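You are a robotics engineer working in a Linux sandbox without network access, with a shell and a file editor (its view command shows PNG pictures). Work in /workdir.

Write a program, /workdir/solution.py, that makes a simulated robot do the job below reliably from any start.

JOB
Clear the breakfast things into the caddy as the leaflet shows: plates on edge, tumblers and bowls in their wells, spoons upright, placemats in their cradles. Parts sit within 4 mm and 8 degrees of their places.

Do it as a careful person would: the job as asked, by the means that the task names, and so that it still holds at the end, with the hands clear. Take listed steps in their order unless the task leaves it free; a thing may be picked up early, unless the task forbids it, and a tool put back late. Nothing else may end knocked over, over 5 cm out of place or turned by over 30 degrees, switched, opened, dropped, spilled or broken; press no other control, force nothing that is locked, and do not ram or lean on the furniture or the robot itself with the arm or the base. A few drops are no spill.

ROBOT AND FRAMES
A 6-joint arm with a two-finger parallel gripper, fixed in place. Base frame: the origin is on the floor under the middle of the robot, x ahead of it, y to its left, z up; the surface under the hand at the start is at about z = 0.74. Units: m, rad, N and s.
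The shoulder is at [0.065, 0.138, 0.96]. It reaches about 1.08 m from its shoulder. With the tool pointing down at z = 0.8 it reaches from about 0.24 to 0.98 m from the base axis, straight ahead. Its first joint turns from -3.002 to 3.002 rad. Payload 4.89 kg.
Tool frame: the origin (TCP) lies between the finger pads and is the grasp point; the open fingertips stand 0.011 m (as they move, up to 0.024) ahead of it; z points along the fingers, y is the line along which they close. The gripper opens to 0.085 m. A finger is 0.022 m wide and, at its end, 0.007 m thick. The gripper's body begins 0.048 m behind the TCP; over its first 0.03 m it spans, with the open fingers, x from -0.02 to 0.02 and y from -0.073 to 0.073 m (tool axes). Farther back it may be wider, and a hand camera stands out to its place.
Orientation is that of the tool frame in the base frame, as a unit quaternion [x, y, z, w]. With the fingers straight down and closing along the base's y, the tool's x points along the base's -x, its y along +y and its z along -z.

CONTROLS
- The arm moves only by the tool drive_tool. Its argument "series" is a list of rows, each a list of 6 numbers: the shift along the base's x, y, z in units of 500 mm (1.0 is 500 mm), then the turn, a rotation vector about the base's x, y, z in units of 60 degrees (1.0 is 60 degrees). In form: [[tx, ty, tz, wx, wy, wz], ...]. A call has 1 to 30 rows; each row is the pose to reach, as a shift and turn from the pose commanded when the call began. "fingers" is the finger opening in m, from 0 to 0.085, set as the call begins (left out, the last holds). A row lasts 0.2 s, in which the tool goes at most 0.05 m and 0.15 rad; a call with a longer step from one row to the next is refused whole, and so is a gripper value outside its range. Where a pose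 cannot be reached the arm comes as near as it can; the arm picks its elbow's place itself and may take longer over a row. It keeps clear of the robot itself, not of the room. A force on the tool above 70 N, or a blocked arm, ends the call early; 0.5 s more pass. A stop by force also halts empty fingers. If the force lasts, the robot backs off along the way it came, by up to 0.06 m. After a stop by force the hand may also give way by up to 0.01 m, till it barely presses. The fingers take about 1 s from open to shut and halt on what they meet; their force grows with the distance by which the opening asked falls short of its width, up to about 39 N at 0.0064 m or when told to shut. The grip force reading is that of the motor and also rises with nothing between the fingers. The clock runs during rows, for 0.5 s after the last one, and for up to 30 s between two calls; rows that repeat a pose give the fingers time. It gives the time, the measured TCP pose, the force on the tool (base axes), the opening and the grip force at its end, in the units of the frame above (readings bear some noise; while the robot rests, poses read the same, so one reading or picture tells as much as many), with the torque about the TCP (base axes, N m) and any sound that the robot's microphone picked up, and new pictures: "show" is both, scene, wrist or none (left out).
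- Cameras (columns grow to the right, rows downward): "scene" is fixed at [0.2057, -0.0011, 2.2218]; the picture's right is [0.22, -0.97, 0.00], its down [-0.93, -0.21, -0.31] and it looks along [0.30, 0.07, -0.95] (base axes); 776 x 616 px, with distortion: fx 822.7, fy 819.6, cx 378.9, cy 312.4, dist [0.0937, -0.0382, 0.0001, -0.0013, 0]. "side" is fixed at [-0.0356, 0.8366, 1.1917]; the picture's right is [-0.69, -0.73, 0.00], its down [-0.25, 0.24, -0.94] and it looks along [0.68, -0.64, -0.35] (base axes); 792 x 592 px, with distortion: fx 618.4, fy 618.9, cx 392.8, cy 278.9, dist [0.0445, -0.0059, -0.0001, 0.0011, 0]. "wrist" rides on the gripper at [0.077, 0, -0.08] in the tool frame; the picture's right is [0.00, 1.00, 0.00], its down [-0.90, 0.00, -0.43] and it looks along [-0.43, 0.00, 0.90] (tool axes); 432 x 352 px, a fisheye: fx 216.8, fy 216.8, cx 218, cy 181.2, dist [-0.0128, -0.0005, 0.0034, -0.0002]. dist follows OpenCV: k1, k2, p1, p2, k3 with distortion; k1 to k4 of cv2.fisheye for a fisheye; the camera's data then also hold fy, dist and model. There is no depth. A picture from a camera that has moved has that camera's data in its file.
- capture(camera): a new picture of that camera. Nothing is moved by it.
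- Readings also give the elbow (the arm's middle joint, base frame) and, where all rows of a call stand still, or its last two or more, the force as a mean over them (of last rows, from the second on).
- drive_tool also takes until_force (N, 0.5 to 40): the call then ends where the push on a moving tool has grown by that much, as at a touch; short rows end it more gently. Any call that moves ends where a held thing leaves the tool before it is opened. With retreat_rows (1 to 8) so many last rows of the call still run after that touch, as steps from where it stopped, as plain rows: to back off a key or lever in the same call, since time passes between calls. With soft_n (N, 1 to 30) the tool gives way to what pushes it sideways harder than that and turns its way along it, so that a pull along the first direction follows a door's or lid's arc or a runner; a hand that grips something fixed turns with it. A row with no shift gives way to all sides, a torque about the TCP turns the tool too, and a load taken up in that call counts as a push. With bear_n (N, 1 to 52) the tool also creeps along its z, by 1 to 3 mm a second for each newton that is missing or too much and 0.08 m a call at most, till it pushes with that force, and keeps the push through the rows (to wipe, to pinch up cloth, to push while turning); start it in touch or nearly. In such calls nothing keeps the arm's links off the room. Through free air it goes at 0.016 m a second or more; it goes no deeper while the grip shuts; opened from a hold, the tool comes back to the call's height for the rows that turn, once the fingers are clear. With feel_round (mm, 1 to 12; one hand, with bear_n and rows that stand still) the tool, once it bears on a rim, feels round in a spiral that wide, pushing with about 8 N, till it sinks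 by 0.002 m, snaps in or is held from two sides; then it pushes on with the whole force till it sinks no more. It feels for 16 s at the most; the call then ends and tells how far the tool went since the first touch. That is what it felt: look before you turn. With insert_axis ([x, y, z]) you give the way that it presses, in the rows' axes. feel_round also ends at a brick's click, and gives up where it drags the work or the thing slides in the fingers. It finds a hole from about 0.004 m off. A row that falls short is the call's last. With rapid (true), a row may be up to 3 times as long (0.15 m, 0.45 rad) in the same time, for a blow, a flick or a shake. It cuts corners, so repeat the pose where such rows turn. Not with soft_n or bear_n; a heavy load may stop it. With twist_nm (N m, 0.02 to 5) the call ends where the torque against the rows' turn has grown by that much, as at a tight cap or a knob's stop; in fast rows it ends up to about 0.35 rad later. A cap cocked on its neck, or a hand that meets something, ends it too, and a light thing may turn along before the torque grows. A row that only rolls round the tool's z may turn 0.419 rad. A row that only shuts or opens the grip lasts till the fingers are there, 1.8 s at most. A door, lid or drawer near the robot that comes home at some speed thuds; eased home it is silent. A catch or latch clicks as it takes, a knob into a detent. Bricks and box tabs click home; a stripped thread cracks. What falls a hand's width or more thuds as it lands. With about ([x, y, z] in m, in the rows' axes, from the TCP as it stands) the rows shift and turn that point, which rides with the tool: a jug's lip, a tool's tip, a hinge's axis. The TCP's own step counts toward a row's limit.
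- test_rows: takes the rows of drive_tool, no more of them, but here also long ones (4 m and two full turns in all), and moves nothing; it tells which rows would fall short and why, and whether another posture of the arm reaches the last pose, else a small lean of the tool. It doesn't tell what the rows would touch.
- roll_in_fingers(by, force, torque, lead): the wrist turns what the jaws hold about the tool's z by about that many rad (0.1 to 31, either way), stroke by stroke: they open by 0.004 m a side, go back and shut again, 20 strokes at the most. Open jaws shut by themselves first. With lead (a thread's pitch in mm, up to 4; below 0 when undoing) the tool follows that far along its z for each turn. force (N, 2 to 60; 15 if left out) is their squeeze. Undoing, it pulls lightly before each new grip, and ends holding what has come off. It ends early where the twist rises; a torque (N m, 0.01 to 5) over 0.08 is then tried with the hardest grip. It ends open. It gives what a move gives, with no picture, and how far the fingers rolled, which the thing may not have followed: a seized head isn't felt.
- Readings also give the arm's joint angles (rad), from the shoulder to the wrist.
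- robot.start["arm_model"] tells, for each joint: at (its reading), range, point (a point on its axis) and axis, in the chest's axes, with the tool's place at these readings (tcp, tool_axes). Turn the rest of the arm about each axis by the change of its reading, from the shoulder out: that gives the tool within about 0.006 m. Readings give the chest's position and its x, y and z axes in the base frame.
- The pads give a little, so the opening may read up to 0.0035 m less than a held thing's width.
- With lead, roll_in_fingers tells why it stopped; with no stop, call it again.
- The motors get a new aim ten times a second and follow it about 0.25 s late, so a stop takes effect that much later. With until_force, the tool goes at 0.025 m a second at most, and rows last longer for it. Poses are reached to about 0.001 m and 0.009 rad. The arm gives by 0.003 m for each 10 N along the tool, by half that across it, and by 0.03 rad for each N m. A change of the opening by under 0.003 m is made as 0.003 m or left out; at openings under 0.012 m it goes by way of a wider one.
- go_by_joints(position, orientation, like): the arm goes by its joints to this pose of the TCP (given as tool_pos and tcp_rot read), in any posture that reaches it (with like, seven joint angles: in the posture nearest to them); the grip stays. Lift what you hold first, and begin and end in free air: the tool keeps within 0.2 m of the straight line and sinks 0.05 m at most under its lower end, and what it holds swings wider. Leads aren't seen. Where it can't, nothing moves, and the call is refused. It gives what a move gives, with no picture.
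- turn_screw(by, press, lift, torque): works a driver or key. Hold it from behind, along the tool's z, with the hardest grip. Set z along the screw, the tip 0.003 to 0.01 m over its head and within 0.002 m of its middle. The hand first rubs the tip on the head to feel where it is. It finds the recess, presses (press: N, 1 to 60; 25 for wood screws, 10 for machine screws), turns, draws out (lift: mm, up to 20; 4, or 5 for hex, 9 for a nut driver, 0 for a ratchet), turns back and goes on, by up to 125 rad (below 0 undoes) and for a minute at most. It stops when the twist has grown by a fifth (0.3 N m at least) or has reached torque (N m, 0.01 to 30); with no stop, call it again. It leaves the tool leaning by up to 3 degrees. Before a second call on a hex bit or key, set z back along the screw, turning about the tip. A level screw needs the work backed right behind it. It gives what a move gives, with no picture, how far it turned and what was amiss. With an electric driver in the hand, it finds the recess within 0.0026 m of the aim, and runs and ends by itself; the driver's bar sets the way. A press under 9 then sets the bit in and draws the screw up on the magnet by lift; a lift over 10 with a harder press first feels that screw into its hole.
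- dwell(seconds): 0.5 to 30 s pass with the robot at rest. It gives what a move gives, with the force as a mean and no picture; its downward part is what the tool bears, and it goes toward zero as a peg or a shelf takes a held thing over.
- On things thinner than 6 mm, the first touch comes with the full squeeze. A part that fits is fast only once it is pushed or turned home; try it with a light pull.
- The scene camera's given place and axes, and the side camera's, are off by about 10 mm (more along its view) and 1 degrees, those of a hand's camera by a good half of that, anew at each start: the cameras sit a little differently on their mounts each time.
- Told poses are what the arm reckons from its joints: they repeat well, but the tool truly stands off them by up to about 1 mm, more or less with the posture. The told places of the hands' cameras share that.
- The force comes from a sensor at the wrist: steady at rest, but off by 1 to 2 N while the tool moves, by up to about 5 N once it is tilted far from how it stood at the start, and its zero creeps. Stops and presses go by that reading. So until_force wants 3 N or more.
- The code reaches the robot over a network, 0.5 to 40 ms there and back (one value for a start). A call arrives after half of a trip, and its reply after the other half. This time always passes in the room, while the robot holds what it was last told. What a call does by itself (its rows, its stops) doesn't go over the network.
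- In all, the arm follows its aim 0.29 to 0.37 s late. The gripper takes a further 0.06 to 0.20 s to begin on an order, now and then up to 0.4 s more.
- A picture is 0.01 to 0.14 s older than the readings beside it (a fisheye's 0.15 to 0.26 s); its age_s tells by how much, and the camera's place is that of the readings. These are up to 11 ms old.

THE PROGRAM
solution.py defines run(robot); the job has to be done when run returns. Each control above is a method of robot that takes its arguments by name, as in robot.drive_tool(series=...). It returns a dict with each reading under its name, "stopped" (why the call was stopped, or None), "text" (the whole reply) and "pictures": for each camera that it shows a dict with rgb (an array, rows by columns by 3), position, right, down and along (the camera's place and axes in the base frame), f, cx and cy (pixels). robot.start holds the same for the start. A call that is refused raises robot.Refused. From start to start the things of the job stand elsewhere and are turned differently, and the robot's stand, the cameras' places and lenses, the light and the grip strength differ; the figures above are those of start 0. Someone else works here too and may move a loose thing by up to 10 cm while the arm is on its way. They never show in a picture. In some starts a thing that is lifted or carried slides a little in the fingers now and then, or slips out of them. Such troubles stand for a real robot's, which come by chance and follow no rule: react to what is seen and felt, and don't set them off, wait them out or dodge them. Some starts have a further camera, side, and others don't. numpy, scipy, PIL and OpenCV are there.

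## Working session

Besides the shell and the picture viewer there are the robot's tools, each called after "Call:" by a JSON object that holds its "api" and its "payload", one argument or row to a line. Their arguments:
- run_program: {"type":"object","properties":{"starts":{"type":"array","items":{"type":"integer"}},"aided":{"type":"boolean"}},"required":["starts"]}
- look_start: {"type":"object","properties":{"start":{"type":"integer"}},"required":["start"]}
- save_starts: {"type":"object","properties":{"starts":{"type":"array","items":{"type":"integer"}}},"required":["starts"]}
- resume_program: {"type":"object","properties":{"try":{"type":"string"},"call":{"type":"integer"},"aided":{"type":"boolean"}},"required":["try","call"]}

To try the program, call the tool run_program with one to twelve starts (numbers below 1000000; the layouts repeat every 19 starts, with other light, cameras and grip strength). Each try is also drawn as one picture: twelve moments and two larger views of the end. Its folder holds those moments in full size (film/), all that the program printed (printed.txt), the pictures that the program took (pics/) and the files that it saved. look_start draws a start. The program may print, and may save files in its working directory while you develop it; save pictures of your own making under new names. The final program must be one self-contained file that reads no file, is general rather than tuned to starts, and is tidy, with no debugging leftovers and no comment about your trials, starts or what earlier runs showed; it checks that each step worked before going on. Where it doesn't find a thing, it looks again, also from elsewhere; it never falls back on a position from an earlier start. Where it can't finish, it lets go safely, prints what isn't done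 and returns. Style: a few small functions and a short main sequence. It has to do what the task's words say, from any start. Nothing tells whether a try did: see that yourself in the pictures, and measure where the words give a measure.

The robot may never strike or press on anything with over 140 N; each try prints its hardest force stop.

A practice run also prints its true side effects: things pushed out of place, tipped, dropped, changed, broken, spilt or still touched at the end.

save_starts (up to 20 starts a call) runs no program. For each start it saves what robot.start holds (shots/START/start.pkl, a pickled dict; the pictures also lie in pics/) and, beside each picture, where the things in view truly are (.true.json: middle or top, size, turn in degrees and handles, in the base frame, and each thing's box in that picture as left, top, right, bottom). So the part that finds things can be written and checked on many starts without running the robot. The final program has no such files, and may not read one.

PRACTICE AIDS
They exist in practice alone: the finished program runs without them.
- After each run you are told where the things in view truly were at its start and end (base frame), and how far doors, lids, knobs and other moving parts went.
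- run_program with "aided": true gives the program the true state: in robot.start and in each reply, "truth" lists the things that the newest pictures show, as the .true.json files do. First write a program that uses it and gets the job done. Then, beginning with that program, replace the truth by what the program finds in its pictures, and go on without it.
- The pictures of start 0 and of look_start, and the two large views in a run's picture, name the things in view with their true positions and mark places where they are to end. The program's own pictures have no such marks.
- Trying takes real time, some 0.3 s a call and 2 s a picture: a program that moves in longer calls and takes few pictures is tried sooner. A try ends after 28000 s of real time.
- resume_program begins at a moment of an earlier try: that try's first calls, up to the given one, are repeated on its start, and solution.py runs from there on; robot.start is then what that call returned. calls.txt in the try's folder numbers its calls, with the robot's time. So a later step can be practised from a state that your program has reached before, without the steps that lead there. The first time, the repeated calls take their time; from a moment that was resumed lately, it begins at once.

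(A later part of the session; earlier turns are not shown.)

```bash
cd /workdir; cat dev/p4_hand.py dev/p5_plan.py
```

```text
# ---------------------------------------------------------------- moving

class Setback(Exception):
    """A step did not work."""


def backed(tool, by=0.07):
    return tool @ shift(z=-by)


def between(start, end, shares, pivot=np.eye(4), delay=0.0):
    """Poses on the way from start to end. The pivot (tool axes) goes straight, the turn about the
    vertical goes the way round that the wrist allows, and the tilting waits for `delay` of the way."""
    swing = (posture(end)[0] - posture(start)[0])[[0, 3]].sum()
    tilt = rotvec(turn(-Z * swing) @ end @ inv(start))
    a, b = start @ pivot, end @ pivot
    facing = shift(*-a[:3, 3]) @ a @ inv(pivot)
    return [shift(*(a + t * (b - a))[:3, 3]) @ turn(Z * swing * t) @ turn(tilt * max(t - delay, 0) / (1 - delay))
            @ facing for t in shares]


def within_reach(tool):
    """The pose, drawn in toward the shoulder if it lies too far out."""
    inward = unit((SHOULDER - tool[:3, 3]) * (1, 1, 0))
    nearer = (shift(*inward * d) @ tool for d in np.arange(0, 0.2, 0.01))
    return next((pose for pose in nearer if norm(posture(pose)[1][2] - SHOULDER) < REACH + 0.002), tool)


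def raised(path, start, end, cover, things):
    """The path, with each pose raised as far as it takes to pass the things. Gives the rises too."""
    covers, steps = np.array([cover(pose) for pose in path]), np.arange(len(path))
    at_start, at_end = (max(clearance(cover(pose), things), 0.002) for pose in (start, end))
    wanted = np.minimum(np.minimum(at_start + 0.005 * steps, at_end + 0.005 * steps[::-1]), 0.02) - 0.001
    rises = np.full(len(path), 0.315)
    for step in 0.16 / 2 ** np.arange(6):
        rises -= step * (clearance(covers + np.multiply.outer(rises - step, [0, 0, 1, 0])[:, None], things) > wanted)
    rises[[0, -1]] = np.maximum(rises[[0, -1]], [(start - path[0])[2, 3], (end - path[-1])[2, 3]])
    rises = (rises - 0.02 * np.maximum(np.abs(steps[:, None] - steps) - 1, 0)).max(1)
    return [within_reach(shift(z=rise) @ pose) for rise, pose in zip(rises, path)], rises


def route(start, end, opening, things, load, area):
    """A way from start to above end that keeps the arm and its load clear of the things. The empty
    hand flies high. A load stays low, level and among the things, where a fall does it no harm."""
    pivot, cargo = (np.eye(4), np.zeros((0, 3))) if load is None else (load.pose, load.surface())
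    if load and load.kind in ("tumbler", "placemat"):  # held so deep that it may sink in the grip and stay
        things = [Thing(thing.kind, shift(z=0.01) @ thing.pose) for thing in things]
    shares, (a, b) = np.linspace(0, 1, 25), ((pose @ pivot)[:3, 3] for pose in (start, end))
    heights = a[2] + shares * (b - a)[2]
    sink = np.minimum(heights - TABLE - 0.13, 0) if load is None else heights - heights.min()
    bends = (product((0, -0.05, 0.05, -0.11, 0.11, -0.18, 0.18), (0, -0.05, 0.05), (0.6, 0)) if load
             else product((0, -0.11, 0.11), [0], [0]))

    def cover(tool):
        return np.vstack([balls(tool, opening), np.c_[apply(tool, cargo), np.full(len(cargo), -0.01)]])

    ways, least_spare = [], min(posture(start)[2], posture(end)[2], 0) - 0.015
    for bow, wave, delay in bends:
        aside = np.outer(bow * np.sin(np.pi * shares) + wave * np.sin(2 * np.pi * shares), unit(np.cross(Z, b - a)))
        path = [within_reach(shift(*step) @ pose)
                for step, pose in zip(aside - np.outer(sink, Z), between(start, end, shares, pivot, delay))]
        path, rises = raised(path, start, end, cover, things)
        if min(posture(pose)[2] for pose in path) > least_spare:
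            track = np.array([(pose @ pivot)[:3, 3] for pose in path])
            astray = np.array([max(0.03 - cv2.pointPolygonTest(area, (x, y), True), 0) for x, y, _ in track])
            ways.append((norm(np.diff(track, axis=0), axis=1) @ (0.02 + rises + astray)[1:], path))
    return min(ways, key=lambda way: way[0])[1] if ways else None


def footprint(things):
    """The part of the table that the things show to be there."""
    return cv2.convexHull(np.vstack([thing.surface()[:, :2] for thing in things]).astype(np.float32))


class Hand:
    def __init__(self, robot):
        self.robot, self.mount, self.area = robot, np.zeros(6), np.zeros((1, 2), np.float32)
        self.note(robot.start)

    def note(self, reply):
        self.pose = shift(*reply["tool_pos"]) @ turn(Rotation.from_quat(reply["tcp_rot"]).as_rotvec())
        self.opening, self.stopped = reply["width"], reply["stopped"]

    def drive(self, poses, **options):
        rows = [[*(pose - self.pose)[:3, 3] / 0.5, *rotvec(pose @ inv(self.pose)) / (60 * DEG)] for pose in poses]
        try:
            self.note(self.robot.drive_tool(series=rows, **options))
        except self.robot.Refused as refusal:
            raise Setback(str(refusal)) from refusal

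    def follow(self, path, pace, **options):
        """Goes through the poses, at most `pace` metres a row, until something stops it."""
        path = [self.pose] + path
        turns = [rotvec(b @ inv(a)) for a, b in zip(path, path[1:])]
        lengths = [max(norm((b - a)[:3, 3]), 0.3 * norm(w)) + 1e-9 for a, b, w in zip(path, path[1:], turns)]
        marks = np.r_[0, np.cumsum(lengths)]
        count = int(marks[-1] / pace) + 1
        poses = []
        for where in np.interp(np.arange(1, count + 1) / count, marks / marks[-1], np.arange(len(path))):
            i = min(int(where), len(turns) - 1)
            poses.append(turn(turns[i] * (where - i)) @ path[i])
            poses[-1][:3, 3] = (path[i] + (where - i) * (path[i + 1] - path[i]))[:3, 3]
        for first in range(0, count, 29):
            stretch = poses[first:first + 29]
            self.drive(stretch + stretch[-1:], **options)
            if not self.stopped and norm((self.pose - stretch[-1])[:3, 3]) > 0.015:
                self.stopped = "the arm fell short"
            if self.stopped:
                break

    def move(self, *path, pace=0.01):
        self.follow(list(path), pace)
        if self.stopped:
            raise Setback(self.stopped)

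    def feel(self, goal, force=5.0, pace=0.004):
        """Creeps toward the goal until something pushes back. Returns how far short it ended."""
        self.follow([goal], pace, until_force=force)
        return norm((self.pose - goal)[:3, 3])

    def travel(self, goal, things, load=None):
        """Goes round and over the things to the goal, feeling its way for the last of the descent."""
        path = route(self.pose, goal, self.opening, things, load, self.area)
        if path is None:
            raise Setback("no clear way for the arm")
        self.move(*path, pace=0.02 if load else 0.035)
        if norm((path[-1] - goal)[:3, 3]) > 0.001 and self.feel(goal, 8) > 0.005:
            raise Setback("something is in the way")

    def fingers(self, opening):
        self.drive([self.pose] * 4, fingers=opening)

    def look(self):
        return View(self.robot.capture(camera="wrist")["pictures"]["wrist"], self.opening, self.mount)

    def tour(self, poses, things):
        """Takes a picture from each of the poses that it can get to."""
        views = []
        for pose in [pose for pose in map(within_reach, poses) if merit(pose, 0.085, things) > 0]:
            try:
                self.travel(pose, things)
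            except Setback as setback:
                print(f"One view is left out: {setback}")
                continue
            if self.opening < 0.083:
                self.fingers(0.085)
            views.append(self.look())
        return views


# ---------------------------------------------------------------- places and grips

ORDER = ("plate", "tumbler", "bowl", "spoon", "placemat")
FLOOR = 0.0118
PLACES = {  # in the caddy's axes, in the order of filling
    "plate": [shift(-0.085, y, FLOOR + 0.09) @ turn(X * 90 * DEG) for y in (0.1064, 0.0744)],
    "tumbler": [shift(x, 0.094, FLOOR + 0.0425) for x in WELLS_X],
    "bowl": [shift(x, 0.016, FLOOR + 0.019) for x in WELLS_X],
    "spoon": [shift(x, HOLES_Y, FLOOR + 0.0725) for x in HOLES_X],
    "placemat": [shift(0, y, FLOOR + 0.0175) @ LYING for y in (-0.0538, -0.1057)],
}
PLATE_LEAN = shift(z=-0.003) @ turn(-X * 3 * DEG)  # how a plate settles against the back of its slot
HOVER = {"plate": 0.09, "tumbler": 0.036, "bowl": 0.036, "spoon": 0.052, "placemat": 0.04}
WIDTH = {"plate": 0.003, "tumbler": 0.057, "bowl": 0.073, "spoon": 0.012, "placemat": 0.035}
WIDE = {"plate": 0.016, "tumbler": 0.078, "bowl": 0.085, "spoon": 0.022, "placemat": 0.055}
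NARROW = {"plate": 0.014, "tumbler": 0.068, "bowl": 0.083, "spoon": 0.02, "placemat": 0.043}


def spins(axis, degrees):
    return [turn(axis * d * DEG) for d in degrees]


FLIPS, ROUND = spins(Z, (0, 180)), spins(Z, range(0, 360, 15))
TAKE_SPINS = {"plate": ROUND, "tumbler": ROUND, "bowl": ROUND, "spoon": [shift()], "placemat": spins(X, (0, 180))}
PUT_SPINS = {**TAKE_SPINS, "plate": [shift()], "spoon": ROUND}


def slanted(lean, roll=0):
    return DOWN @ turn(X * roll * DEG) @ turn(Y * lean * DEG)


def grips(kind):
    """The tool poses, in a thing's own axes, in which it may be stowed, each with its drawback."""
    tip = fingertips(WIDTH[kind])
    if kind == "plate":  # pinched by its flared wall
        wall = shift(0, 0.0888, 0.01) @ turn(-X * 22 * DEG) @ DOWN @ shift(z=0.014 - tip)
        return [(wall @ flip, 0) for flip in FLIPS]
    if kind == "tumbler":
        return [(shift(z=0.0325) @ slanted(-lean), lean) for lean in (0, 15, 30)]
    if kind == "bowl":
        return [(shift(z=0.019 - 0.0002 * lean) @ slanted(-lean) @ shift(z=0.013 - tip - 0.0004 * lean), 2 * lean)
                for lean in (0, 12, 24)]
    if kind == "spoon":  # slanted, so that the handle stands out toward the camera
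        return [(inv(LYING) @ shift(-0.004, 0, -0.005) @ slanted(40) @ shift(0.011, 0, -tip), 0)]
    return [(inv(LYING) @ shift(0.02) @ slanted(-lean) @ shift(z=0.011 - tip), lean) for lean in (0, 15, 30)]


def sideways(kind, lean, down=0.0):
    """A grip just below a cup's rim, or farther down, for a cup that has toppled."""
    return shift(z=(0.024 if kind == "tumbler" else 0.016) - down) @ slanted(lean)


def fetching_grips(kind):
    """Grips in which a thing that lies awkwardly can be fetched, to be laid ready on the table."""
    if kind in CUPS:
        downs = (0, 0.02) if kind == "tumbler" else (0,)
        return grips(kind) + [(sideways(kind, lean * s, down), lean + 2000 * down)
                              for lean, s, down in product(range(45, 121, 15), (-1, 1), downs)]
    if kind != "spoon":
        return [(grip @ flip, drawback) for grip, drawback in grips(kind) for flip in FLIPS]
    holds, tips = [], [(x, y, fingertips(0.02)) for x in (-0.011, 0.011) for y in (-0.017, 0.017)]
    slants = [*product((0, -20, 20, -40, 40, -52, 52), (0, -10, 10)), *product((0, -20, 20), (-16, 16, -22, 22))]
    for (lean, roll), flip in product(slants, FLIPS):
        tool = slanted(lean, roll) @ shift(0.011 * np.clip(lean / 30, -1, 1), 0, -fingertips(0.02)) @ flip
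        tool = backed(tool, (-0.0055 - apply(tool, tips)[:, 2].min()) / -tool[2, 2])
        holds.append((inv(LYING) @ shift(-0.006) @ tool, abs(lean) / 2 + roll ** 2 / 4))
    return holds


def approaches(kind, fetching):
    """How the hand may be turned about a thing that it takes: the turn, the opening, the drawback."""
    ways = [(spin, opening[kind], drawback) for spin in TAKE_SPINS[kind]
            for opening, drawback in ((WIDE, 0), (NARROW, 50))]
    if kind == "spoon" and fetching:  # closing fingers swing or push it into line
        ways += [(shift(z=-0.006) @ turn(X * skew * DEG) @ shift(z=0.006), 0.02 + 0.0005 * abs(skew), 4 * abs(skew))
                 for skew in (-25, -15, 15, 25)]
        ways += [(shift(y=aside), 0.02, 70) for aside in (-0.004, 0.004)]
    return ways


def access(tool, opening, things):
    """How good a tool pose is, together with the straight approach to it."""
    return min(merit(backed(tool, by), opening, things) for by in (0, 0.02, 0.045, 0.07))


def alike(a, b):
    """Whether two tool poses make much the same grasp."""
    return norm((a - b)[:3, 3]) < 0.02 and a[:3, 2] @ b[:3, 2] > 0.985 and abs(a[:3, 1] @ b[:3, 1]) > 0.9


def takes(thing, grip, others, fetching, failed=()):
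    """The ways to get the thing into the grip: how easy it is, the hand's turn about it, the opening."""
    ways = [(access(thing.pose @ spin @ grip, opening, others), drawback, spin, opening)
            for spin, opening, drawback in approaches(thing.kind, fetching)
            if not any(alike(thing.pose @ spin @ grip, pose) for pose in failed)]
    return [(room - 0.0002 * drawback, spin, opening) for room, drawback, spin, opening in ways if room > 0]


def ease(thing, others):
    """How easily the thing can be fetched from among the others."""
    return max((take[0] - 0.0002 * drawback for grip, drawback in fetching_grips(thing.kind)
                for take in takes(thing, grip, others, True)), default=-1)


def choose(thing, goals, others, failed, fetching=False):
    """The best way to take the thing and set it down: the hand's turn about it, the opening, the
    grip and one of the goals. Grasps like the failed ones are left out. None if there is no way."""
    kind, options = thing.kind, []
    for grip, drawback in fetching_grips(kind) if fetching else grips(kind):
        ways = takes(thing, grip, others, fetching, failed)
        for goal in goals if ways else []:
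            put = min(merit(shift(z=up) @ backed(goal @ grip, by), NARROW[kind], others)
                      for up, by in ((0.005, 0), (0, 0.03), (HOVER[kind], 0)))
            options += [(put + take - 0.0002 * drawback - 0.003 * norm(rotvec(goal @ inv(thing.pose @ spin))),
                         spin, opening, grip, goal) for take, spin, opening in ways if put > 0]
    return max(options, key=lambda option: option[0])[1:] if options else None


def free_spots(thing, aspect, area, now, later):
    """Other poses on the table, the nearest first, that are free now and from which it is easily
    taken later, with room and reach to spare."""
    kind = thing.kind
    grip = grips(kind)[0][0] if aspect == kind else sideways(kind, -45)
    middles = [middle for middle in product(np.arange(0.3, 1, 0.03), np.arange(-0.6, 0.7, 0.03))
               if cv2.pointPolygonTest(area, middle, True) > 0.06 and norm(middle - thing.pose[:2, 3]) > 0.02]
    for middle, spin in product(sorted(middles, key=lambda middle: norm(middle - thing.pose[:2, 3])), ROUND):
        pose = shift(*middle, TABLE) @ spin @ RESTING[aspect]
        if distance(now, Thing(kind, pose).surface()).min() > 0.015 and access(pose @ grip, WIDE[kind], later) > 0.023:
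            yield pose


def fetching_plan(thing, area, now, later, failed):
    """A way to lay a thing that lies awkwardly ready on the table. A toppled cup that can't be
    stood up at once is laid down where it can be. None if there is no way."""
    for aspect in [thing.kind] + [thing.aspect] * thing.aspect.startswith("toppled"):
        spots = free_spots(thing, aspect, area, now, later)
        for count in (30, 90, 270):
            if plan := choose(thing, list(islice(spots, count)), now, failed, fetching=True):
                return plan
    return None
```

```bash
cd /workdir; cat dev/p6_job.py
```

```text
# ---------------------------------------------------------------- keeping track of the things

MOUNT = (0.006, 0.006, 0.006, 0.012, 0.012, 0.012)  # how far the hand camera may be off its told place
IN_SLOT = (0.005, 0, 0.001, 0.02, 0.005, 0)  # how a racked plate may roll and lean
SLACK = {  # how far a thing may be off its seat, along the caddy's axes and in tilt
    "plate": (0.0013, 0.004, 0.004, 0.1), "tumbler": (0.004, 0.004, 0.004, 0.1), "bowl": (0.004, 0.004, 0.004, 0.1),
    "spoon": (0.004, 0.004, 0.004, 0.037), "placemat": (0.002, 0.004, 0.004, 0.1)}
SURVEYS = [[turn(Z * bearing * DEG) @ shift(radius, 0, height) @ DOWN for bearing, radius in stops]
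           for height, stops in ((1.1, ((-38, 0.55), (4, 0.5), (46, 0.55), (36, 0.83), (4, 0.83), (-30, 0.83))),
                                 (1.04, ((-42, 0.7), (-20, 0.88), (22, 0.9), (46, 0.78), (26, 0.58), (-18, 0.58))))]


def around(point, away=0.33):
    """Tool poses from which the camera sees a point of the table from several sides."""
    x, y = point[:2]
    return [shift(x, y, TABLE + 0.03) @ turn(Z * (np.arctan2(y, x) + yaw * DEG)) @ turn(-Y * tilt * DEG) @ DOWN
            @ shift(0.35 * away - 0.077, 0, 0.08 - 0.937 * away)
            for yaw, tilt in ((-160, 0), (-80, 0), (0, 20), (100, 0))]


def refit(views, thing, leeway, screens, reaches=(6, 4, 2.5, 2)):
    """Fits a thing. A placemat looks much the same all along, so it is tried at several offsets."""
    slides = (0, -0.009, 0.009, -0.018, 0.018, -0.028, 0.028) if thing.kind == "placemat" else (0,)
    starts = [Thing(thing.kind, thing.pose @ shift(z=slide)) for slide in slides]
    return max((fit(views, start, leeway, screens, reaches=reaches) for start in starts), key=lambda seen: seen.share)


def confirm(views, thing, screens):
    """The thing's pose as the views show it: unchanged if they don't show it well, None if it is gone."""
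    views = [view for view in views if norm((view.camera - thing.pose)[:3, 3]) < 0.42]
    if not views or thing.aspect == "racked":  # that is left to check_rack
        return thing.pose
    if thing.aspect == "standing":  # it can only lean in its hole
        seen = fit(views, thing, (0.001, 0.001, 0, 0.05, 0.05, 0), screens, thing.pose @ shift(z=-0.0535))
    else:
        seen = refit(views, thing, FLAT, screens)
    moved = norm((seen.pose - thing.pose)[:3, 3])
    if thing.kind == "spoon" and not thing.resting and len(views) < 2:  # one view only tells that it is there
        seen.pose, moved = thing.pose, 0
    faint = thing.aspect != thing.kind  # it shows only a part of its outline
    if seen.sight > 0.4 and (moved > 0.012 or seen.share < (0.35 if thing.resting and not faint else 0.15)):
        return None
    clear = seen.sight > 0.25 and seen.share > (0.25 if faint else 0.4)
    return seen.pose if clear and moved < 0.012 else thing.pose


class Scene:
    def __init__(self, caddy, leaflet):
        self.caddy, self.leaflet, self.things = caddy, leaflet, []
        self.busy = caddy   # what the hand last worked on
        self.doubt = None   # a point round which things have to be looked for anew
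        self.fresh = False  # whether nothing was moved since the last stocktaking
        self.failed = []    # tool poses of grasps that came to nothing

    def besides(self, thing=None):
        return [self.caddy, self.leaflet] + [other for other in self.things if other is not thing]

    def of(self, kind):
        return [thing for thing in self.things if thing.kind == kind]

    def seat(self, kind, place):
        """The pose in which a thing comes to rest in the place."""
        return self.caddy.pose @ place @ (PLATE_LEAN if kind == "plate" else shift())

    def misfit(self, thing, place):
        """How far the thing is from sitting in the place; up to 1 is well within what is allowed."""
        seat = self.seat(thing.kind, place)
        apart = (thing.pose - seat)[:3, 3] @ self.caddy.pose[:3, :3]
        parallel = thing.pose[:3, 2] @ seat[:3, 2]
        tilt = np.arccos(np.clip(abs(parallel) if thing.kind == "placemat" else parallel, -1, 1))
        return max(np.abs([*apart, tilt]) / SLACK[thing.kind])

    def unfilled(self, allowed):
        return [(kind, place) for kind in ORDER for place in PLACES[kind]
                if not any(self.misfit(thing, place) < allowed for thing in self.of(kind))]

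    def check(self, view, things, screens):
        """Makes sure that those of the things that the view shows are still where they were."""
        for thing in [] if self.fresh else things:
            if thing.resting and confirm([view], thing, [other for other in screens if other is not thing]) is None:
                raise Setback(f"the {thing.kind} has been moved")

    def candidates(self, views, kind):
        """Where a missing thing may be, each with how convincing that is."""
        guesses = [(0.12, self.seat(kind, place) @ turn(Z * (kind == "spoon")), FLAT)
                   for place in PLACES[kind] if self.doubt is not None]
        for aspect in (kind, f"toppled {kind}") if kind in CUPS and self.doubt is not None else (kind,):
            bonus = 0.05 if aspect == kind else 0.1
            for score, pose in search_table(views, aspect)[:7]:
                if distance([self.caddy], Thing(kind, pose).surface()).min() < -0.004:
                    guesses.append((bonus - 0.1, shift(z=FLOOR) @ pose, ASKEW))
                elif score > 0.25 and distance([self.leaflet], pose[None, :3, 3])[0] > 0:
                    guesses.append((bonus, pose, FLAT))
            if self.doubt is not None:
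                guesses += [(bonus - 0.1, pose, ASKEW) for _, pose in search_askew(views, aspect, self.doubt)]
        for bonus, pose, leeway in guesses:
            near = sorted(views, key=lambda view: norm((view.camera - pose)[:3, 3]))[:5]
            seen = refit(near, Thing(kind, pose), leeway, self.besides(), (4, 3, 2))
            lowest = seen.surface()[:, 2].min() - TABLE
            if lowest > -0.015 and min(lowest, distance(self.besides(), seen.surface()).min()) < 0.004:
                yield seen.share * min(seen.sight / 1.5, 1) + bonus, seen

    def revise(self, views):
        """Brings the known things into line with the views, and forgets those that are gone."""
        pose = confirm(views, self.caddy, self.besides())
        motion = (find_caddy(views, (6, 4, 3, 2)).pose if pose is None else pose) @ inv(self.caddy.pose)
        for thing in [self.caddy] + [thing for thing in self.things if not thing.resting]:
            thing.pose = motion @ thing.pose
        for thing in self.things[:]:
            pose = confirm(views, thing, self.besides(thing))
            if pose is None:
                self.things.remove(thing)
            else:
                thing.pose = pose

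    def complete(self, views):
        """Adds the missing things that the views show."""
        found = [guess for kind in ORDER if len(self.of(kind)) < 2 for guess in self.candidates(views, kind)]
        for quality, thing in sorted(found, key=lambda guess: -guess[0]):
            clash = any(min(distance([a], b.core()).min() for a, b in ((thing, other), (other, thing))) < -0.002
                        for other in self.things)
            if quality > 0.5 and len(self.of(thing.kind)) < 2 and not clash:
                self.things.append(thing)


def find_caddy(views, reaches):
    caddy = Thing("caddy", search_table(views, "caddy")[0][1])
    return fit(views, caddy, FLAT, [caddy], reaches=reaches)


def explore(hand):
    """Finds the caddy and the leaflet, fits the camera's mount on the caddy, then finds the things."""
    views = []
    for poses in SURVEYS:
        views += hand.tour(poses, [])
        caddy, leaflet = find_caddy(views, (4, 3)), Thing("leaflet", search_table(views, "leaflet")[0][1])
        views += hand.tour(around(caddy.pose[:3, 3], 0.27), [leaflet])
        for seen, reaches in ((views[:len(poses)], (4, 3)), (views, (8, 6, 4)), (views, (3, 2, 1.5))):
            caddy = fit(seen, caddy, FLAT + MOUNT, [caddy], reaches=reaches)
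        if caddy.share > 0.3:
            scene = Scene(caddy, fit(views, leaflet, FLAT, [caddy]))
            take_stock(hand, scene, [[], SURVEYS[1]], views)
            hand.area = footprint(scene.besides())
            return scene
    raise Setback("the caddy was not found")


def take_stock(hand, scene, tours, views=()):
    """Makes one tour after the other until all things are accounted for."""
    for poses in tours:
        views = [*views, *hand.tour(poses, scene.besides())]
        scene.revise(views)
        check_rack(hand, scene)
        scene.complete(views)
        if len(scene.things) == 2 * len(ORDER):
            break
    scene.doubt, scene.fresh = None, True


def check_rack(hand, scene):
    """Sees which slots hold a plate, and how it has rolled and leans. Steel on edge mirrors the
    wood, so that it shows well only from close by, in front and above."""
    lying = [plate for plate in scene.of("plate") if plate.resting]
    poses = [scene.caddy.pose @ shift(-0.085, y, 0.237) @ turn(Z * 90 * DEG) @ DOWN for y in (0.05, 0.02)]
    views = hand.tour(poses if len(lying) < 2 else [], scene.besides())
    for place in PLACES["plate"][::-1] if views else []:
        seat = scene.seat("plate", place)
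        known = next((plate for plate in scene.of("plate") if norm((plate.pose - seat)[:3, 3]) < 0.02), None)
        starts = [Thing("plate", seat @ shift(roll)) for roll in (0, -0.006, 0.006, -0.012, 0.012)]
        seen = max((fit(views, start, IN_SLOT, scene.besides(known), start.pose) for start in starts),
                   key=lambda seen: seen.share)
        if seen.share > 0.25 and (known or len(scene.of("plate")) < 2):
            scene.things = scene.besides(known)[2:] + [seen]
        elif known and known.aspect == "racked":
            scene.things.remove(known)
            raise Setback("a plate is not in its slot")


# ---------------------------------------------------------------- the job

IN_HAND = {"spoon": (0, 0.0005, 0.004, 0.01, 0, 0), "placemat": (0.003, 0.0005, 0.004, 0.01, 0.03, 0),
           **dict.fromkeys(("plate", "tumbler", "bowl"), (0.004, 0.001, 0.004, 0.02, 0.05, 0))}


def holds(hand, kind):
    taper = 0.005 if kind == "tumbler" else 0
    return hand.opening > 0.001 and -0.004 - taper < hand.opening - WIDTH[kind] < 0.004


def check_grip(hand, load):
    """Sees how the load now sits in the fingers. Returns the picture."""
    if not holds(hand, load.kind):
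        raise Setback(f"the {load.kind} has slipped out")
    view, held = hand.look(), Thing(load.kind, hand.pose @ load.pose)
    if held.aspect != "racked":
        load.pose = inv(hand.pose) @ fit([view], held, IN_HAND[load.kind], (), held.pose, (10, 6, 4, 2.5, 2)).pose
    return view


def grasp(hand, scene, thing, spin, opening, grip):
    hand.fingers(min(opening, hand.opening))
    hand.travel(backed(thing.pose @ spin @ grip), scene.besides())
    hand.fingers(opening)
    view = hand.look()
    pose = confirm([view], thing, scene.besides(thing))
    if pose is None:
        raise Setback(f"the {thing.kind} is not where it was")
    thing.pose = pose
    scene.check(view, scene.besides(thing)[2:], scene.besides())
    tool = pose @ spin @ grip
    hand.move(backed(tool))
    landed = hand.feel(tool, 6) > 0.005
    if not landed and thing.kind == "spoon" and abs(tool[:3, 1] @ pose[:3, 1]) < 0.99:
        hand.move(shift(z=-0.004) @ hand.pose, pace=0.001)  # skewed jaws only catch it right on the table
    hand.fingers(opening if landed else 0)
    if landed or not holds(hand, thing.kind):
        scene.failed.append(tool)
        raise Setback(f"the fingers did not get hold of the {thing.kind}")


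def lining_up(scene, thing, goal):
    """Stops on the way to the goal. A placemat that falls askew on the caddy rolls far, so it is
    turned into line beside the caddy and brought in lengthwise."""
    x = apply(inv(scene.caddy.pose), thing.pose[:3, 3])[0]
    stop = Thing(thing.kind, goal.copy())
    stop.pose[:3, 3] = apply(scene.caddy.pose, (0.34 * np.sign(x), -0.08, 0.029))
    wanted = thing.kind == "placemat" and abs(x) > 0.2 and not Thing(thing.kind, goal).resting
    return [stop.pose] if wanted and distance(scene.besides(), stop.surface()).min() > 0.015 else []


def deliver(hand, scene, thing, load, goal):
    """Carries the load over the goal and lowers it by feel. Returns how far short it came to rest."""
    far = norm((thing.pose - goal)[:3, 3]) > 0.012
    hover = shift(z=HOVER[load.kind] if far else 0.004)
    hand.move(shift(z=0.011 if far else 0.004) @ hand.pose, pace=0.006)
    if far:
        check_grip(hand, load)
        for stop in lining_up(scene, thing, goal) + [hover @ goal]:
            hand.travel(stop @ inv(load.pose), scene.besides(), load)
    view = check_grip(hand, load)
    scene.check(view, [scene.caddy], scene.besides(thing) + [Thing(load.kind, hand.pose @ load.pose)])
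    aim = goal @ inv(load.pose)
    hand.move(hover @ aim)
    short = hand.feel(shift(z=-0.002) @ aim, pace=0.0014)
    if short > 0.02 or not holds(hand, load.kind):
        hand.move(hover @ aim)
        raise Setback(f"the {load.kind} did not go in")
    return short


def transfer(hand, scene, thing, spin, opening, grip, goal):
    """Takes the thing to the goal, and sees where it has come to rest. If that fails, puts it back."""
    scene.busy = thing
    grasp(hand, scene, thing, spin, opening, grip)
    origin, load = hand.pose, Thing(thing.kind, inv(grip))
    scene.things.remove(thing)
    try:
        short = deliver(hand, scene, thing, load, goal)
    except Setback:
        hand.fingers(0)
        if holds(hand, thing.kind):
            scene.failed.append(origin)
            hand.travel(shift(z=0.025) @ origin, scene.besides(), load)
            hand.feel(origin, pace=0.002)
        thing.pose = hand.pose @ load.pose
        raise
    hand.fingers(NARROW[thing.kind])
    thing.pose = goal @ PLATE_LEAN if thing.kind == "plate" and goal[2, 2] < 0.5 else goal
    hand.move(backed(hand.pose, 0.03 if thing.kind == "plate" else 0.045), pace=0.008)
    pose = confirm([hand.look()], thing, scene.besides())
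    if pose is None or short > 0.007:
        raise Setback(f"the {thing.kind} may not be where it was put")
    thing.pose, scene.fresh = pose, False
    scene.things.append(thing)


def relocate(hand, scene, thing, goals, later):
    """Takes the thing to one of the goals, or else lays it ready on the table. A grasp that has
    failed is repeated only where there is no other. Tells whether there was a way."""
    others = scene.besides(thing)
    for failed in [scene.failed] * bool(scene.failed) + [[]]:
        plan = choose(thing, goals, others, failed) or fetching_plan(thing, hand.area, others, later, failed)
        if plan:
            transfer(hand, scene, thing, *plan)
            return True
    return False


def square(hand, scene, spoon, seat):
    """Pinches a standing spoon by its bowl and sets it upright, turned the way the leaflet shows.
    Then looks from two sides whether it has stayed so."""
    scene.busy, others, options = spoon, scene.besides(spoon), []
    for flip, spin in product(FLIPS, FLIPS):
        grip = shift(z=0.066) @ DOWN @ turn(Z * 90 * DEG) @ flip
        start, end = spoon.pose @ grip, seat @ spin @ grip
        worst = min(merit(pose, 0.032, others) for pose in between(start, end, np.linspace(0, 1, 7)))
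        options.append((worst - 0.003 * norm(rotvec(end @ inv(start))), start, end))
    _, start, end = max(options, key=lambda option: option[0])
    hand.fingers(min(hand.opening, 0.032))
    hand.travel(backed(start, 0.05), scene.besides())
    hand.fingers(0.032)
    if hand.feel(start, 4) > 0.005:
        raise Setback("the fingers landed on the spoon")
    hand.fingers(0.003)
    hand.move(end, pace=0.03)
    if not 0.004 < hand.opening < 0.009:
        raise Setback("the fingers missed the spoon's bowl")
    hand.fingers(0.02)
    spoon.pose = seat
    hand.move(backed(end, 0.05))
    views = [hand.look()]
    crosswise = [backed(end, 0.05) @ spin for spin in spins(Z, (-90, 90))]
    hand.move(max(crosswise, key=lambda pose: merit(pose, 0.02, others)), pace=0.03)
    pose = confirm(views + [hand.look()], spoon, others)
    if pose is None:
        raise Setback("the spoon is not in its hole")
    spoon.pose = pose


def fetch_awkward(hand, scene):
    """Lays ready what the arm could hardly get at once the things before it are in the caddy."""
    for rank, kind in enumerate(ORDER[1:], 1):
        later = [scene.caddy, scene.leaflet] + [thing for thing in scene.things if thing.kind in ORDER[rank + 1:]]
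        later += [Thing(before, scene.seat(before, place)) for before in ORDER[:rank] for place in PLACES[before]]
        for thing in scene.of(kind):
            ease_later = ease(thing, later)
            if ease_later < 0.008 and ease(thing, scene.besides(thing)) > ease_later + 0.005:
                relocate(hand, scene, thing, [], later)
    return True


def fill(hand, scene, kind, place, allowed):
    """Does the next thing that the place needs. Tells whether nothing more can be done for it."""
    if kind == "plate":
        check_rack(hand, scene)
    seat = scene.seat(kind, place)
    free = [thing for thing in scene.of(kind)
            if all(other is place or scene.misfit(thing, other) > 3 for other in PLACES[kind])]
    onward = scene.caddy.pose[:3, 0] * (-1 if kind == "placemat" else 1)  # so that their ways don't cross
    free.sort(key=lambda thing: (min(norm((thing.pose - seat)[:3, 3]), 0.2), thing.pose[:3, 3] @ onward))
    for thing in free:
        if scene.misfit(thing, place) < allowed and (kind != "spoon" or abs(thing.pose[:3, 0] @ seat[:3, 1]) < 0.05):
            return True
        if thing.aspect == "standing" and norm((thing.pose - seat)[:3, 3]) < 0.012:
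            square(hand, scene, thing, seat)
            return False
        others, goals = scene.besides(thing), [scene.caddy.pose @ place @ spin for spin in PUT_SPINS[kind]]
        blocked = distance(others[1:], Thing(kind, goals[0]).surface()).min() < -0.003
        if not blocked and relocate(hand, scene, thing, goals, others):
            return False
    return True


def withdraw(hand, height=0.2):
    """Lets go and rises clear."""
    hand.fingers(min(hand.opening + 0.012, 0.085))
    rise = TABLE + height - hand.pose[2, 3]
    if rise > 0:
        hand.follow([backed(hand.pose, 0.03), within_reach(shift(z=rise) @ backed(hand.pose, 0.03))], 0.01)


def persist(hand, scene, step):
    """Repeats a step until it is finished. After a setback, finds out anew where everything is."""
    setbacks = []
    for attempt in range(10):
        try:
            if scene.doubt is not None:
                take_stock(hand, scene, [around(scene.doubt), *SURVEYS])
            if step(attempt):
                return
        except Setback as setback:
            print(f"Looking again: {setback}")
            scene.doubt = scene.busy.pose[:3, 3]
            withdraw(hand)
            setbacks.append(str(setback))
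            if setbacks.count(str(setback)) > 3:
                return


def run(robot):
    hand = Hand(robot)
    try:
        scene = explore(hand)
    except Setback as setback:
        print(f"Nothing is cleared away: {setback}")
        return
    persist(hand, scene, lambda _: fetch_awkward(hand, scene))
    for allowed in (1, 1.3, 1.5):
        for kind, place in scene.unfilled(allowed):
            persist(hand, scene, lambda attempt: fill(hand, scene, kind, place, allowed + 0.1 * attempt))
        scene.doubt = scene.caddy.pose[:3, 3]  # so that the whole caddy is looked over once more
        persist(hand, scene, lambda _: True)
        if not scene.unfilled(1.3):
            break
    withdraw(hand, 0.3)
    for kind, _ in scene.unfilled(1.7):
        print(f"Not done: a {kind} is not in its place")
```

```bash
cd /workdir; cat dev/p0_geom.py dev/p1_kin.py dev/p2_shapes.py
```

```text
"""Clears the breakfast things into the caddy in the leaflet's order: plates, tumblers, bowls,
spoons, placemats.

The hand camera finds the caddy and the things by their outlines. Each thing is then looked at
once more, grasped, carried low, set down by feel and checked in its place. After any setback
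the robot looks again and goes on from what it finds. The main sequence is `run`, at the end.
"""
from functools import cache
from itertools import islice, pairwise, product

import cv2
import numpy as np
from scipy.spatial.transform import Rotation

TABLE = 0.74
X, Y, Z = np.eye(3)
DEG = np.pi / 180


# ---------------------------------------------------------------- poses (4 x 4 matrices)

def shift(x=0.0, y=0.0, z=0.0):
    pose = np.eye(4)
    pose[:3, 3] = x, y, z
    return pose


def turn(vector):
    pose = np.eye(4)
    pose[:3, :3] = Rotation.from_rotvec(vector).as_matrix()
    return pose


def apply(pose, points):
    return np.asarray(points) @ pose[:3, :3].T + pose[:3, 3]


def rotvec(pose):
    return Rotation.from_matrix(pose[:3, :3]).as_rotvec()


def nudge(pose, six):
    """The pose, shifted and turned in its own axes."""
    return pose @ shift(*six[:3]) @ turn(six[3:6])


def unit(vectors):
    return vectors / (np.linalg.norm(vectors, axis=-1, keepdims=True) + 1e-12)


inv, norm = np.linalg.inv, np.linalg.norm
DOWN = turn(Y * np.pi)


# ---------------------------------------------------------------- the arm's build

SHOULDER = np.array([0.06, 0.0, 0.96])
UPPER_ARM, FOREARM, SIDE_STEP, WRIST_LINK, TOOL_LENGTH = 0.4246, 0.392, 0.134, 0.1, 0.242
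REACH = UPPER_ARM + FOREARM - 0.012  # of the forearm's end


def posture(tool):
    """For a tool pose: the angles (base, pitch, bend, roll) that orient it, the places of the
    arm's last housings, and how much reach is to spare (below zero: out of reach)."""
    wrist = tool[:3, 3] - TOOL_LENGTH * tool[:3, 2]
    x, y, _ = wrist - SHOULDER
    base = np.arctan2(y, x) - np.arcsin(SIDE_STEP / max(np.hypot(x, y), SIDE_STEP))
    local = turn(-Z * base) @ tool @ DOWN
    pitch, bend, roll = Rotation.from_matrix(local[:3, :3]).as_euler("YXZ")
    side = turn(Z * base)[:3, 1]
    link = (turn(Z * base) @ turn(Y * pitch))[:3, 0]
    forearm_end = wrist - WRIST_LINK * link - SIDE_STEP * side
    stretch = norm(forearm_end - SHOULDER)
    spare = min(REACH - stretch, stretch - 0.17,
                0.3 * (2.95 - abs(roll)), 0.3 * (1.36 - bend), 1.2 + bend, 0.3 * (1.75 - abs(pitch)))
    aim = (forearm_end - SHOULDER) / stretch
    lift = np.arccos(np.clip((UPPER_ARM ** 2 + stretch ** 2 - FOREARM ** 2) / (2 * UPPER_ARM * stretch), -1, 1))
    elbow = SHOULDER + UPPER_ARM * (aim * np.cos(lift) + np.cross(aim, side) * np.sin(lift))
    housings = [wrist, wrist - WRIST_LINK * link, *np.linspace(forearm_end, elbow, 5)[:3]]
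    return np.array([base, pitch, bend, roll]), housings, spare


def fingertips(opening):
    """How far the fingertips stand ahead of the TCP."""
    return np.sqrt(0.05715 ** 2 - (opening / 2 - 0.0052) ** 2) - 0.0325


def balls(tool, opening):
    """Balls (x, y, z, radius) that cover the fingers, the hand, its camera and the forearm."""
    tip, pad = fingertips(opening), opening / 2
    hand = [(0, 0, z, 0.045) for z in (-0.095, -0.13, -0.165)] + [(0.085, 0, -0.088, 0.026), (-0.04, 0, -0.1, 0.025)]
    for s in (-1, 1):
        hand += [(x, s * (pad + 0.002), tip - back, 0.005) for x in (-0.006, 0.006) for back in (0.005, 0.015)]
        hand += [(0, s * (pad + 0.004), tip - 0.028, 0.012), (0, s * (pad + 0.014), tip - 0.046, 0.017),
                 (0, s * (0.047 + 0.17 * pad), -0.045 - 0.5 * pad, 0.019), (0, s * (0.025 + 0.6 * pad), -0.035, 0.019)]
    hand = np.array(hand)
    return np.vstack([np.c_[apply(tool, hand[:, :3]), hand[:, 3]], np.c_[posture(tool)[1], np.full(5, 0.065)]])


def clearance(covers, things):
    """The least gap from a set of balls (or from each of many sets) to the things and the table.
    The fingers' small balls may go right down to the table."""
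    middles, radii = covers[..., :3], covers[..., 3]
    gaps = middles[..., 2] - TABLE
    gaps = np.where((radii > 0) & (radii < 0.018), radii + 20 * (gaps - radii + 0.0025), gaps)
    for thing in things:
        near = norm(middles - thing.pose[:3, 3], axis=-1) < SPAN[thing.kind] + radii + 0.03
        if near.any():
            gaps[near] = np.minimum(gaps[near], distance([thing], middles[near]))
    return (gaps - radii).min(-1)


def merit(tool, opening, things):
    """How good a tool pose is; below zero it is out of reach or touches something."""
    angles, _, spare = posture(tool)
    if spare < 0:
        return spare - 1
    gap = clearance(balls(tool, opening), things)
    return gap - 0.001 if gap < 0.001 else min(gap, 0.02) + 0.15 * min(spare, 0.04) + 0.0004 * (np.pi - abs(angles[3]))


# ---------------------------------------------------------------- the things' shapes
# A thing's origin is its middle and its z axis is its long or round axis. The caddy's origin is on
# the table, with x to the right and y to the back as in the leaflet's view from above.
# An outline is a table of rows: point, outward normal, tint. The tint weighs the logarithms
# of red, green and blue so that their sum is higher inside the outline than outside.

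STEEL, RED, WOOD = np.array([-0.7, 0, 1.0]), np.array([1.0, -1, 0]), np.array([0, 1.3, -0.3])
CANE, PAPER = np.array([1.5, 0, -0.5]), np.array([0, 0, 1.0])
LYING = turn(Y * 90 * DEG)


def line(start, end, normal, tint, step=0.005):
    count = max(2, int(norm(np.subtract(end, start)) / step))
    points = np.linspace(start, end, 2 * count + 1)[1::2]
    return np.hstack([points, np.tile([*normal, *tint], (count, 1))])


def oblong(x0, x1, y0, y1, z, tint, step=0.005):
    corners = [(x0, y0, z), (x1, y0, z), (x1, y1, z), (x0, y1, z), (x0, y0, z)]
    return np.vstack([line(a, b, n, tint, step) for a, b, n in zip(corners, corners[1:], (-Y, X, Y, -X))])


def oval(x, y, z, radii, tint, count=48):
    angles = np.arange(count) * 2 * np.pi / count
    rays, radii = np.c_[np.cos(angles), np.sin(angles), 0 * angles], np.r_[radii * np.ones(2), 1]
    return np.hstack([rays * radii + (x, y, z), unit(rays / radii), np.tile(tint, (count, 1))])


def turned(spin, *parts):
    """The parts of an outline, joined and turned."""
    rows = np.vstack(parts)
    return np.hstack([apply(spin, rows[:, :3]), apply(spin, rows[:, 3:6]), rows[:, 6:]])


def toppled(half, foot, mouth):
    """The outline of a cup on its side, from half its height and its two radii: the two sides,
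    the rim, and the upper half of the foot, whose underside only mirrors the table."""
    sides = [line((0, foot * s, -half), (0, (mouth - 0.0015) * s, half), Y * s, STEEL, 0.004) for s in (-1, 1)]
    base, rim = oval(0, 0, -half, foot, STEEL, 32)[10:23], oval(0, 0, half, mouth, STEEL, 48)
    base[:, 3:6], rim[:, 3:6] = unit(0.2 * base[:, 3:6] - Z), unit(rim[:, 3:6] + Z)
    return np.vstack([*sides, base, rim])


def block(x0, x1, y0, y1, z0, z1, rounding=0.0):
    """A solid: middle, half sizes, and the radius of its corners round z."""
    return [(x0 + x1) / 2, (y0 + y1) / 2, (z0 + z1) / 2, (x1 - x0) / 2, (y1 - y0) / 2, (z1 - z0) / 2, rounding]


def drum(radius, z0, z1):
    return block(-radius, radius, -radius, radius, z0, z1, radius)


WELLS_X, HOLES_X, HOLES_Y = (0.0575, 0.1363), (-0.1245, -0.0445), 0.0071
CADDY_BLOCKS = [(-0.18, 0.18, -0.132, 0.132, 0, 0.01), (0.015, 0.1792, -0.0256, 0.1305, 0, 0.034),
                (-0.15, -0.02, -0.0096, 0.0244, 0, 0.05), (-0.1565, -0.1455, -0.131, -0.028, 0, 0.034),
                (0.1458, 0.1568, -0.131, -0.028, 0, 0.034)]
CADDY_BLOCKS += [(x - 0.0097, x + 0.0097, *ys, 0, 0.03) for x in (-0.1, 0.1003)
                 for ys in ((-0.1312, -0.1256), (-0.0857, -0.0739), (-0.0337, -0.028))]
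RACK = (-0.18, 0.01, 0.0545, 0.126, 0, 0.088)

OUTLINES = {
    "caddy": np.vstack([oblong(*b[:4], b[5], WOOD) for b in CADDY_BLOCKS]
                       + [oval(x, y, 0.034, r, -WOOD) for x in WELLS_X for y, r in ((0.094, 0.0261), (0.016, 0.0342))]
                       + [oval(x, HOLES_Y, 0.05, 0.0074, -WOOD, 16) for x in HOLES_X]),
    "leaflet": np.vstack([line((-0.21, -0.095, 0), (0.21, -0.095, 0), -Y, PAPER, 0.01)]
                         + [line((0.21 * s, 0.6 * z - 0.11, z), (0.21 * s, 0.6 * z - 0.08, z), X * s, PAPER, 0.003)
                            for s in (-1, 1) for z in (0.02, 0.05, 0.085)]),
    "plate": oval(0, 0, 0.0095, 0.09, STEEL, 96),
    "racked": np.vstack([*[np.roll(oval(0, 0, 0.0095, radius, tint, 96), 5, 0)[:59]  # both edges of the rim
                           for radius, tint in ((0.09, STEEL), (0.0875, -STEEL))],
                         [[*row[:3], *-unit(row[3:6] + 2.5 * Z), *STEEL]  # the back edge of the wall
                          for row in oval(0, 0, -0.007, 0.082, STEEL, 96)[8:41]]]),
    "tumbler": oval(0, 0, 0.042, 0.029, STEEL),
    "bowl": oval(0, 0, 0.0185, 0.037, STEEL),
    "spoon": turned(inv(LYING), oblong(-0.0725, 0.0115, -0.006, 0.006, 0, RED, 0.002),
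                    oval(0.0515, 0, 0, (0.021, 0.0135), STEEL, 32)),
    "standing": np.vstack([line((0, 0.006 * s, -0.03), (0, 0.006 * s, 0.01), Y * s, RED, 0.002) for s in (-1, 1)]),
    "placemat": turned(inv(LYING),
                       *[line((-0.125, 0.0175 * s, 0), (0.125, 0.0175 * s, 0), Y * s, CANE) for s in (-1, 1)],
                       *[line((x * s, -0.007, 0.017), (x * s, 0.007, 0.017), X * s * side, -STEEL, 0.0015)
                         for s in (-1, 1) for x, side in ((0.0045, -1), (0.128, 1))]),
    "toppled tumbler": toppled(0.042, 0.0218, 0.029),
    "toppled bowl": toppled(0.0185, 0.025, 0.037),
}
CUPS = ("tumbler", "bowl")
SLENDER = ("spoon", "standing", "placemat", "toppled tumbler", "toppled bowl")
SOLIDS = {
    "caddy": [block(*b) for b in CADDY_BLOCKS + [RACK]],
    "leaflet": [block(-0.215, 0.215, 0.6 * z[0] - 0.097, 0.1, *z) for z in pairwise(np.linspace(0, 0.52, 17) ** 2)],
    "plate": [drum(0.09, -0.01, 0.01)],
    "tumbler": [drum(0.029, -0.0425, 0.0425)],
    "bowl": [drum(0.037, -0.019, 0.019)],
    "spoon": [drum(0.006, -0.0725, 0.03), block(-0.004, 0.004, -0.0135, 0.0135, 0.03, 0.0725)],
    "placemat": [drum(0.0175, -0.14, 0.14)],
}
RESTING = {"caddy": shift(), "leaflet": shift(), "plate": shift(z=0.01), "tumbler": shift(z=0.0425),
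           "bowl": shift(z=0.019), "spoon": shift(z=0.006) @ LYING, "placemat": shift(z=0.0175) @ LYING,
           "toppled tumbler": shift(z=0.0265) @ turn(Y * 86.5 * DEG),
           "toppled bowl": shift(z=0.03) @ turn(Y * 73 * DEG)}


class Thing:
    def __init__(self, kind, pose):
        self.kind, self.pose = kind, pose

    @property
    def aspect(self):
        """The name of the outline that it shows."""
        if self.kind == "plate" and self.pose[2, 1] > 0.98 and self.pose[2, 3] < TABLE + 0.12:
            return "racked"
        if self.kind == "spoon" and self.pose[2, 2] > 0.98 and self.pose[2, 3] < TABLE + 0.1:
            return "standing"
        return f"toppled {self.kind}" if self.kind in CUPS and self.pose[2, 2] < 0.6 else self.kind

    @property
    def resting(self):
        """Whether it lies squarely on the table."""
        rest = shift(z=TABLE) @ RESTING.get(self.aspect, shift())
        tilt = np.arccos(0.9999 * self.pose[2, 2]) - np.arccos(rest[2, 2])
        return abs(self.pose[2, 3] - rest[2, 3]) < 0.003 and abs(tilt) < 0.04

    def core(self):
        """Points along its axis, well inside it."""
        length = max(abs(solid[2]) + solid[5] for solid in SOLIDS[self.kind]) - 0.005
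        return apply(self.pose, np.linspace(-length * Z, length * Z, 15))

    def surface(self):
        """Points that span its solids."""
        points = []
        for *middle, x, y, z, rounding in SOLIDS[self.kind]:
            ring = oval(0, 0, 0, x, Z, 4 + int(200 * x)) if rounding else oblong(-x, x, -y, y, 0, Z, 0.015)
            points += [ring[:, :3] + middle + Z * level for level in np.linspace(-z, z, 2 + int(z / 0.015))]
        return apply(self.pose, np.vstack(points))


SPAN = {kind: norm(Thing(kind, shift()).surface(), axis=1).max() for kind in SOLIDS}


def distance(things, points):
    """How far each point is from the nearest of these things (below zero: inside one)."""
    nearest = np.full(points.shape[:-1], np.inf)
    for thing in things:
        local = np.moveaxis(apply(inv(thing.pose), points), -1, 0)
        for *middle, x, y, z, rounding in SOLIDS[thing.kind]:
            a, b, up = (np.abs(p - m) - half for p, m, half in zip(local, middle, (x - rounding, y - rounding, z)))
            nearest = np.minimum(nearest, corner(corner(a, b) - rounding, up))
    return nearest


def corner(a, b):
    """The signed distance from the quarter plane where a and b are both below zero."""
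    return np.sqrt(np.maximum(a, 0) ** 2 + np.maximum(b, 0) ** 2) + np.minimum(np.maximum(a, b), 0)
```

```bash
cd /workdir; ls runs/042_start146 runs/042_start146/pics | head -40; cat runs/042_start146/printed.txt; head -150 runs/042_start146/calls.txt | cut -c1-220
```

```text
runs/042_start146:
calls.txt
film
film.png
pics
printed.txt
solution.py

runs/042_start146/pics:
000_scene.json
000_scene.png
000_side.json
000_side.png
000_wrist.json
000_wrist.png
003_wrist.json
003_wrist.png
005_wrist.json
005_wrist.png
008_wrist.json
008_wrist.png
010_wrist.json
010_wrist.png
013_wrist.json
013_wrist.png
015_wrist.json
015_wrist.png
018_wrist.json
018_wrist.png
020_wrist.json
020_wrist.png
023_wrist.json
023_wrist.png
025_wrist.json
025_wrist.png
028_wrist.json
028_wrist.png
030_wrist.json
030_wrist.png
037_wrist.json
Looking again: the fingers did not get hold of the bowl
Looking again: the fingers did not get hold of the bowl
Looking again: the fingers did not get hold of the bowl
Looking again: the fingers did not get hold of the bowl
Looking again: the tumbler has been moved
Looking again: the tumbler may not be where it was put
Looking again: the fingers did not get hold of the bowl
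Looking again: the fingers did not get hold of the bowl
Looking again: the fingers did not get hold of the bowl
Looking again: the fingers did not get hold of the bowl
Looking again: the fingers did not get hold of the bowl
Looking again: something is in the way
Looking again: something is in the way
Looking again: something is in the way
Looking again: something is in the way
Looking again: something is in the way
Looking again: something is in the way
Looking again: the arm fell short
1 5.1 s drive_tool
2 5.1 s capture
3 8.2 s drive_tool
4 8.2 s capture
5 11.3 s drive_tool
6 11.3 s capture
7 14.0 s drive_tool
8 14.1 s capture
9 17.9 s drive_tool
10 17.9 s capture
11 21.8 s drive_tool
12 21.8 s capture
13 30.3 s drive_tool
14 30.3 s capture
15 33.6 s drive_tool
16 33.6 s capture
17 37.1 s drive_tool
18 37.2 s capture
19 41.3 s drive_tool
20 41.3 s capture
21 46.8 s drive_tool
22 46.8 s capture
23 47.9 s drive_tool
24 47.9 s capture
25 71.6 s drive_tool
26 74.5 s drive_tool
27 76.3 s drive_tool
28 77.8 s drive_tool
29 77.8 s capture
30 78.8 s drive_tool
31 83.2 s drive_tool
32 84.6 s drive_tool
33 86.0 s drive_tool
34 90.7 s drive_tool
35 94.2 s drive_tool
36 94.2 s capture
37 97.5 s drive_tool
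38 97.5 s capture
39 101.0 s drive_tool
40 101.1 s capture
41 105.2 s drive_tool
42 105.2 s capture
43 120.8 s drive_tool
44 123.1 s drive_tool
45 124.9 s drive_tool
46 126.3 s drive_tool
47 126.4 s capture
48 127.4 s drive_tool
49 131.6 s drive_tool
50 133.1 s drive_tool
51 134.5 s drive_tool
52 138.9 s drive_tool
53 145.6 s drive_tool
54 147.3 s drive_tool
55 147.3 s capture
56 150.6 s drive_tool
57 150.6 s capture
58 154.2 s drive_tool
59 154.2 s capture
60 158.3 s drive_tool
61 158.3 s capture
62 183.8 s drive_tool
63 186.1 s drive_tool
64 188.0 s drive_tool
65 189.4 s drive_tool
66 189.4 s capture
67 190.5 s drive_tool
68 194.7 s drive_tool
69 196.2 s drive_tool
70 197.6 s drive_tool
71 202.0 s drive_tool
72 208.7 s drive_tool
73 210.4 s drive_tool
74 210.4 s capture
75 213.7 s drive_tool
76 213.7 s capture
77 217.2 s drive_tool
78 217.3 s capture
79 221.4 s drive_tool
80 221.4 s capture
81 247.5 s drive_tool
82 249.8 s drive_tool
83 251.7 s drive_tool
84 253.1 s drive_tool
85 253.1 s capture
86 254.2 s drive_tool
87 258.4 s drive_tool
88 259.9 s drive_tool
89 261.3 s drive_tool
90 265.9 s drive_tool
91 272.7 s drive_tool
92 274.3 s drive_tool
93 274.3 s capture
94 277.6 s drive_tool
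95 277.7 s capture
96 281.2 s drive_tool
97 281.2 s capture
98 285.3 s drive_tool
99 285.3 s capture
100 288.6 s drive_tool
101 292.3 s drive_tool
102 294.9 s drive_tool
103 296.4 s drive_tool
104 296.4 s capture
105 297.4 s drive_tool
106 301.9 s drive_tool
107 303.7 s drive_tool
108 304.9 s drive_tool
109 305.0 s capture
110 312.9 s drive_tool
111 316.7 s drive_tool
112 316.8 s capture
113 317.8 s drive_tool
114 324.4 s drive_tool
115 331.1 s drive_tool
116 333.5 s drive_tool
117 335.1 s drive_tool
118 336.8 s drive_tool
119 336.8 s capture
120 341.1 s drive_tool
121 343.6 s drive_tool
122 343.6 s capture
123 344.7 s drive_tool
124 344.7 s capture
125 347.5 s drive_tool
126 351.8 s drive_tool
127 353.2 s drive_tool
128 353.2 s capture
129 354.4 s drive_tool
130 358.8 s drive_tool
131 360.8 s drive_tool
132 361.9 s drive_tool
133 361.9 s capture
134 363.2 s drive_tool
135 365.0 s drive_tool
136 366.9 s drive_tool
137 368.5 s drive_tool
138 368.5 s capture
139 372.8 s drive_tool
140 375.2 s drive_tool
141 375.3 s capture
142 376.4 s drive_tool
143 376.4 s capture
144 378.0 s drive_tool
145 378.0 s capture
146 379.1 s drive_tool
147 379.1 s capture
148 382.3 s drive_tool
149 386.4 s drive_tool
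150 389.1 s drive_tool
```

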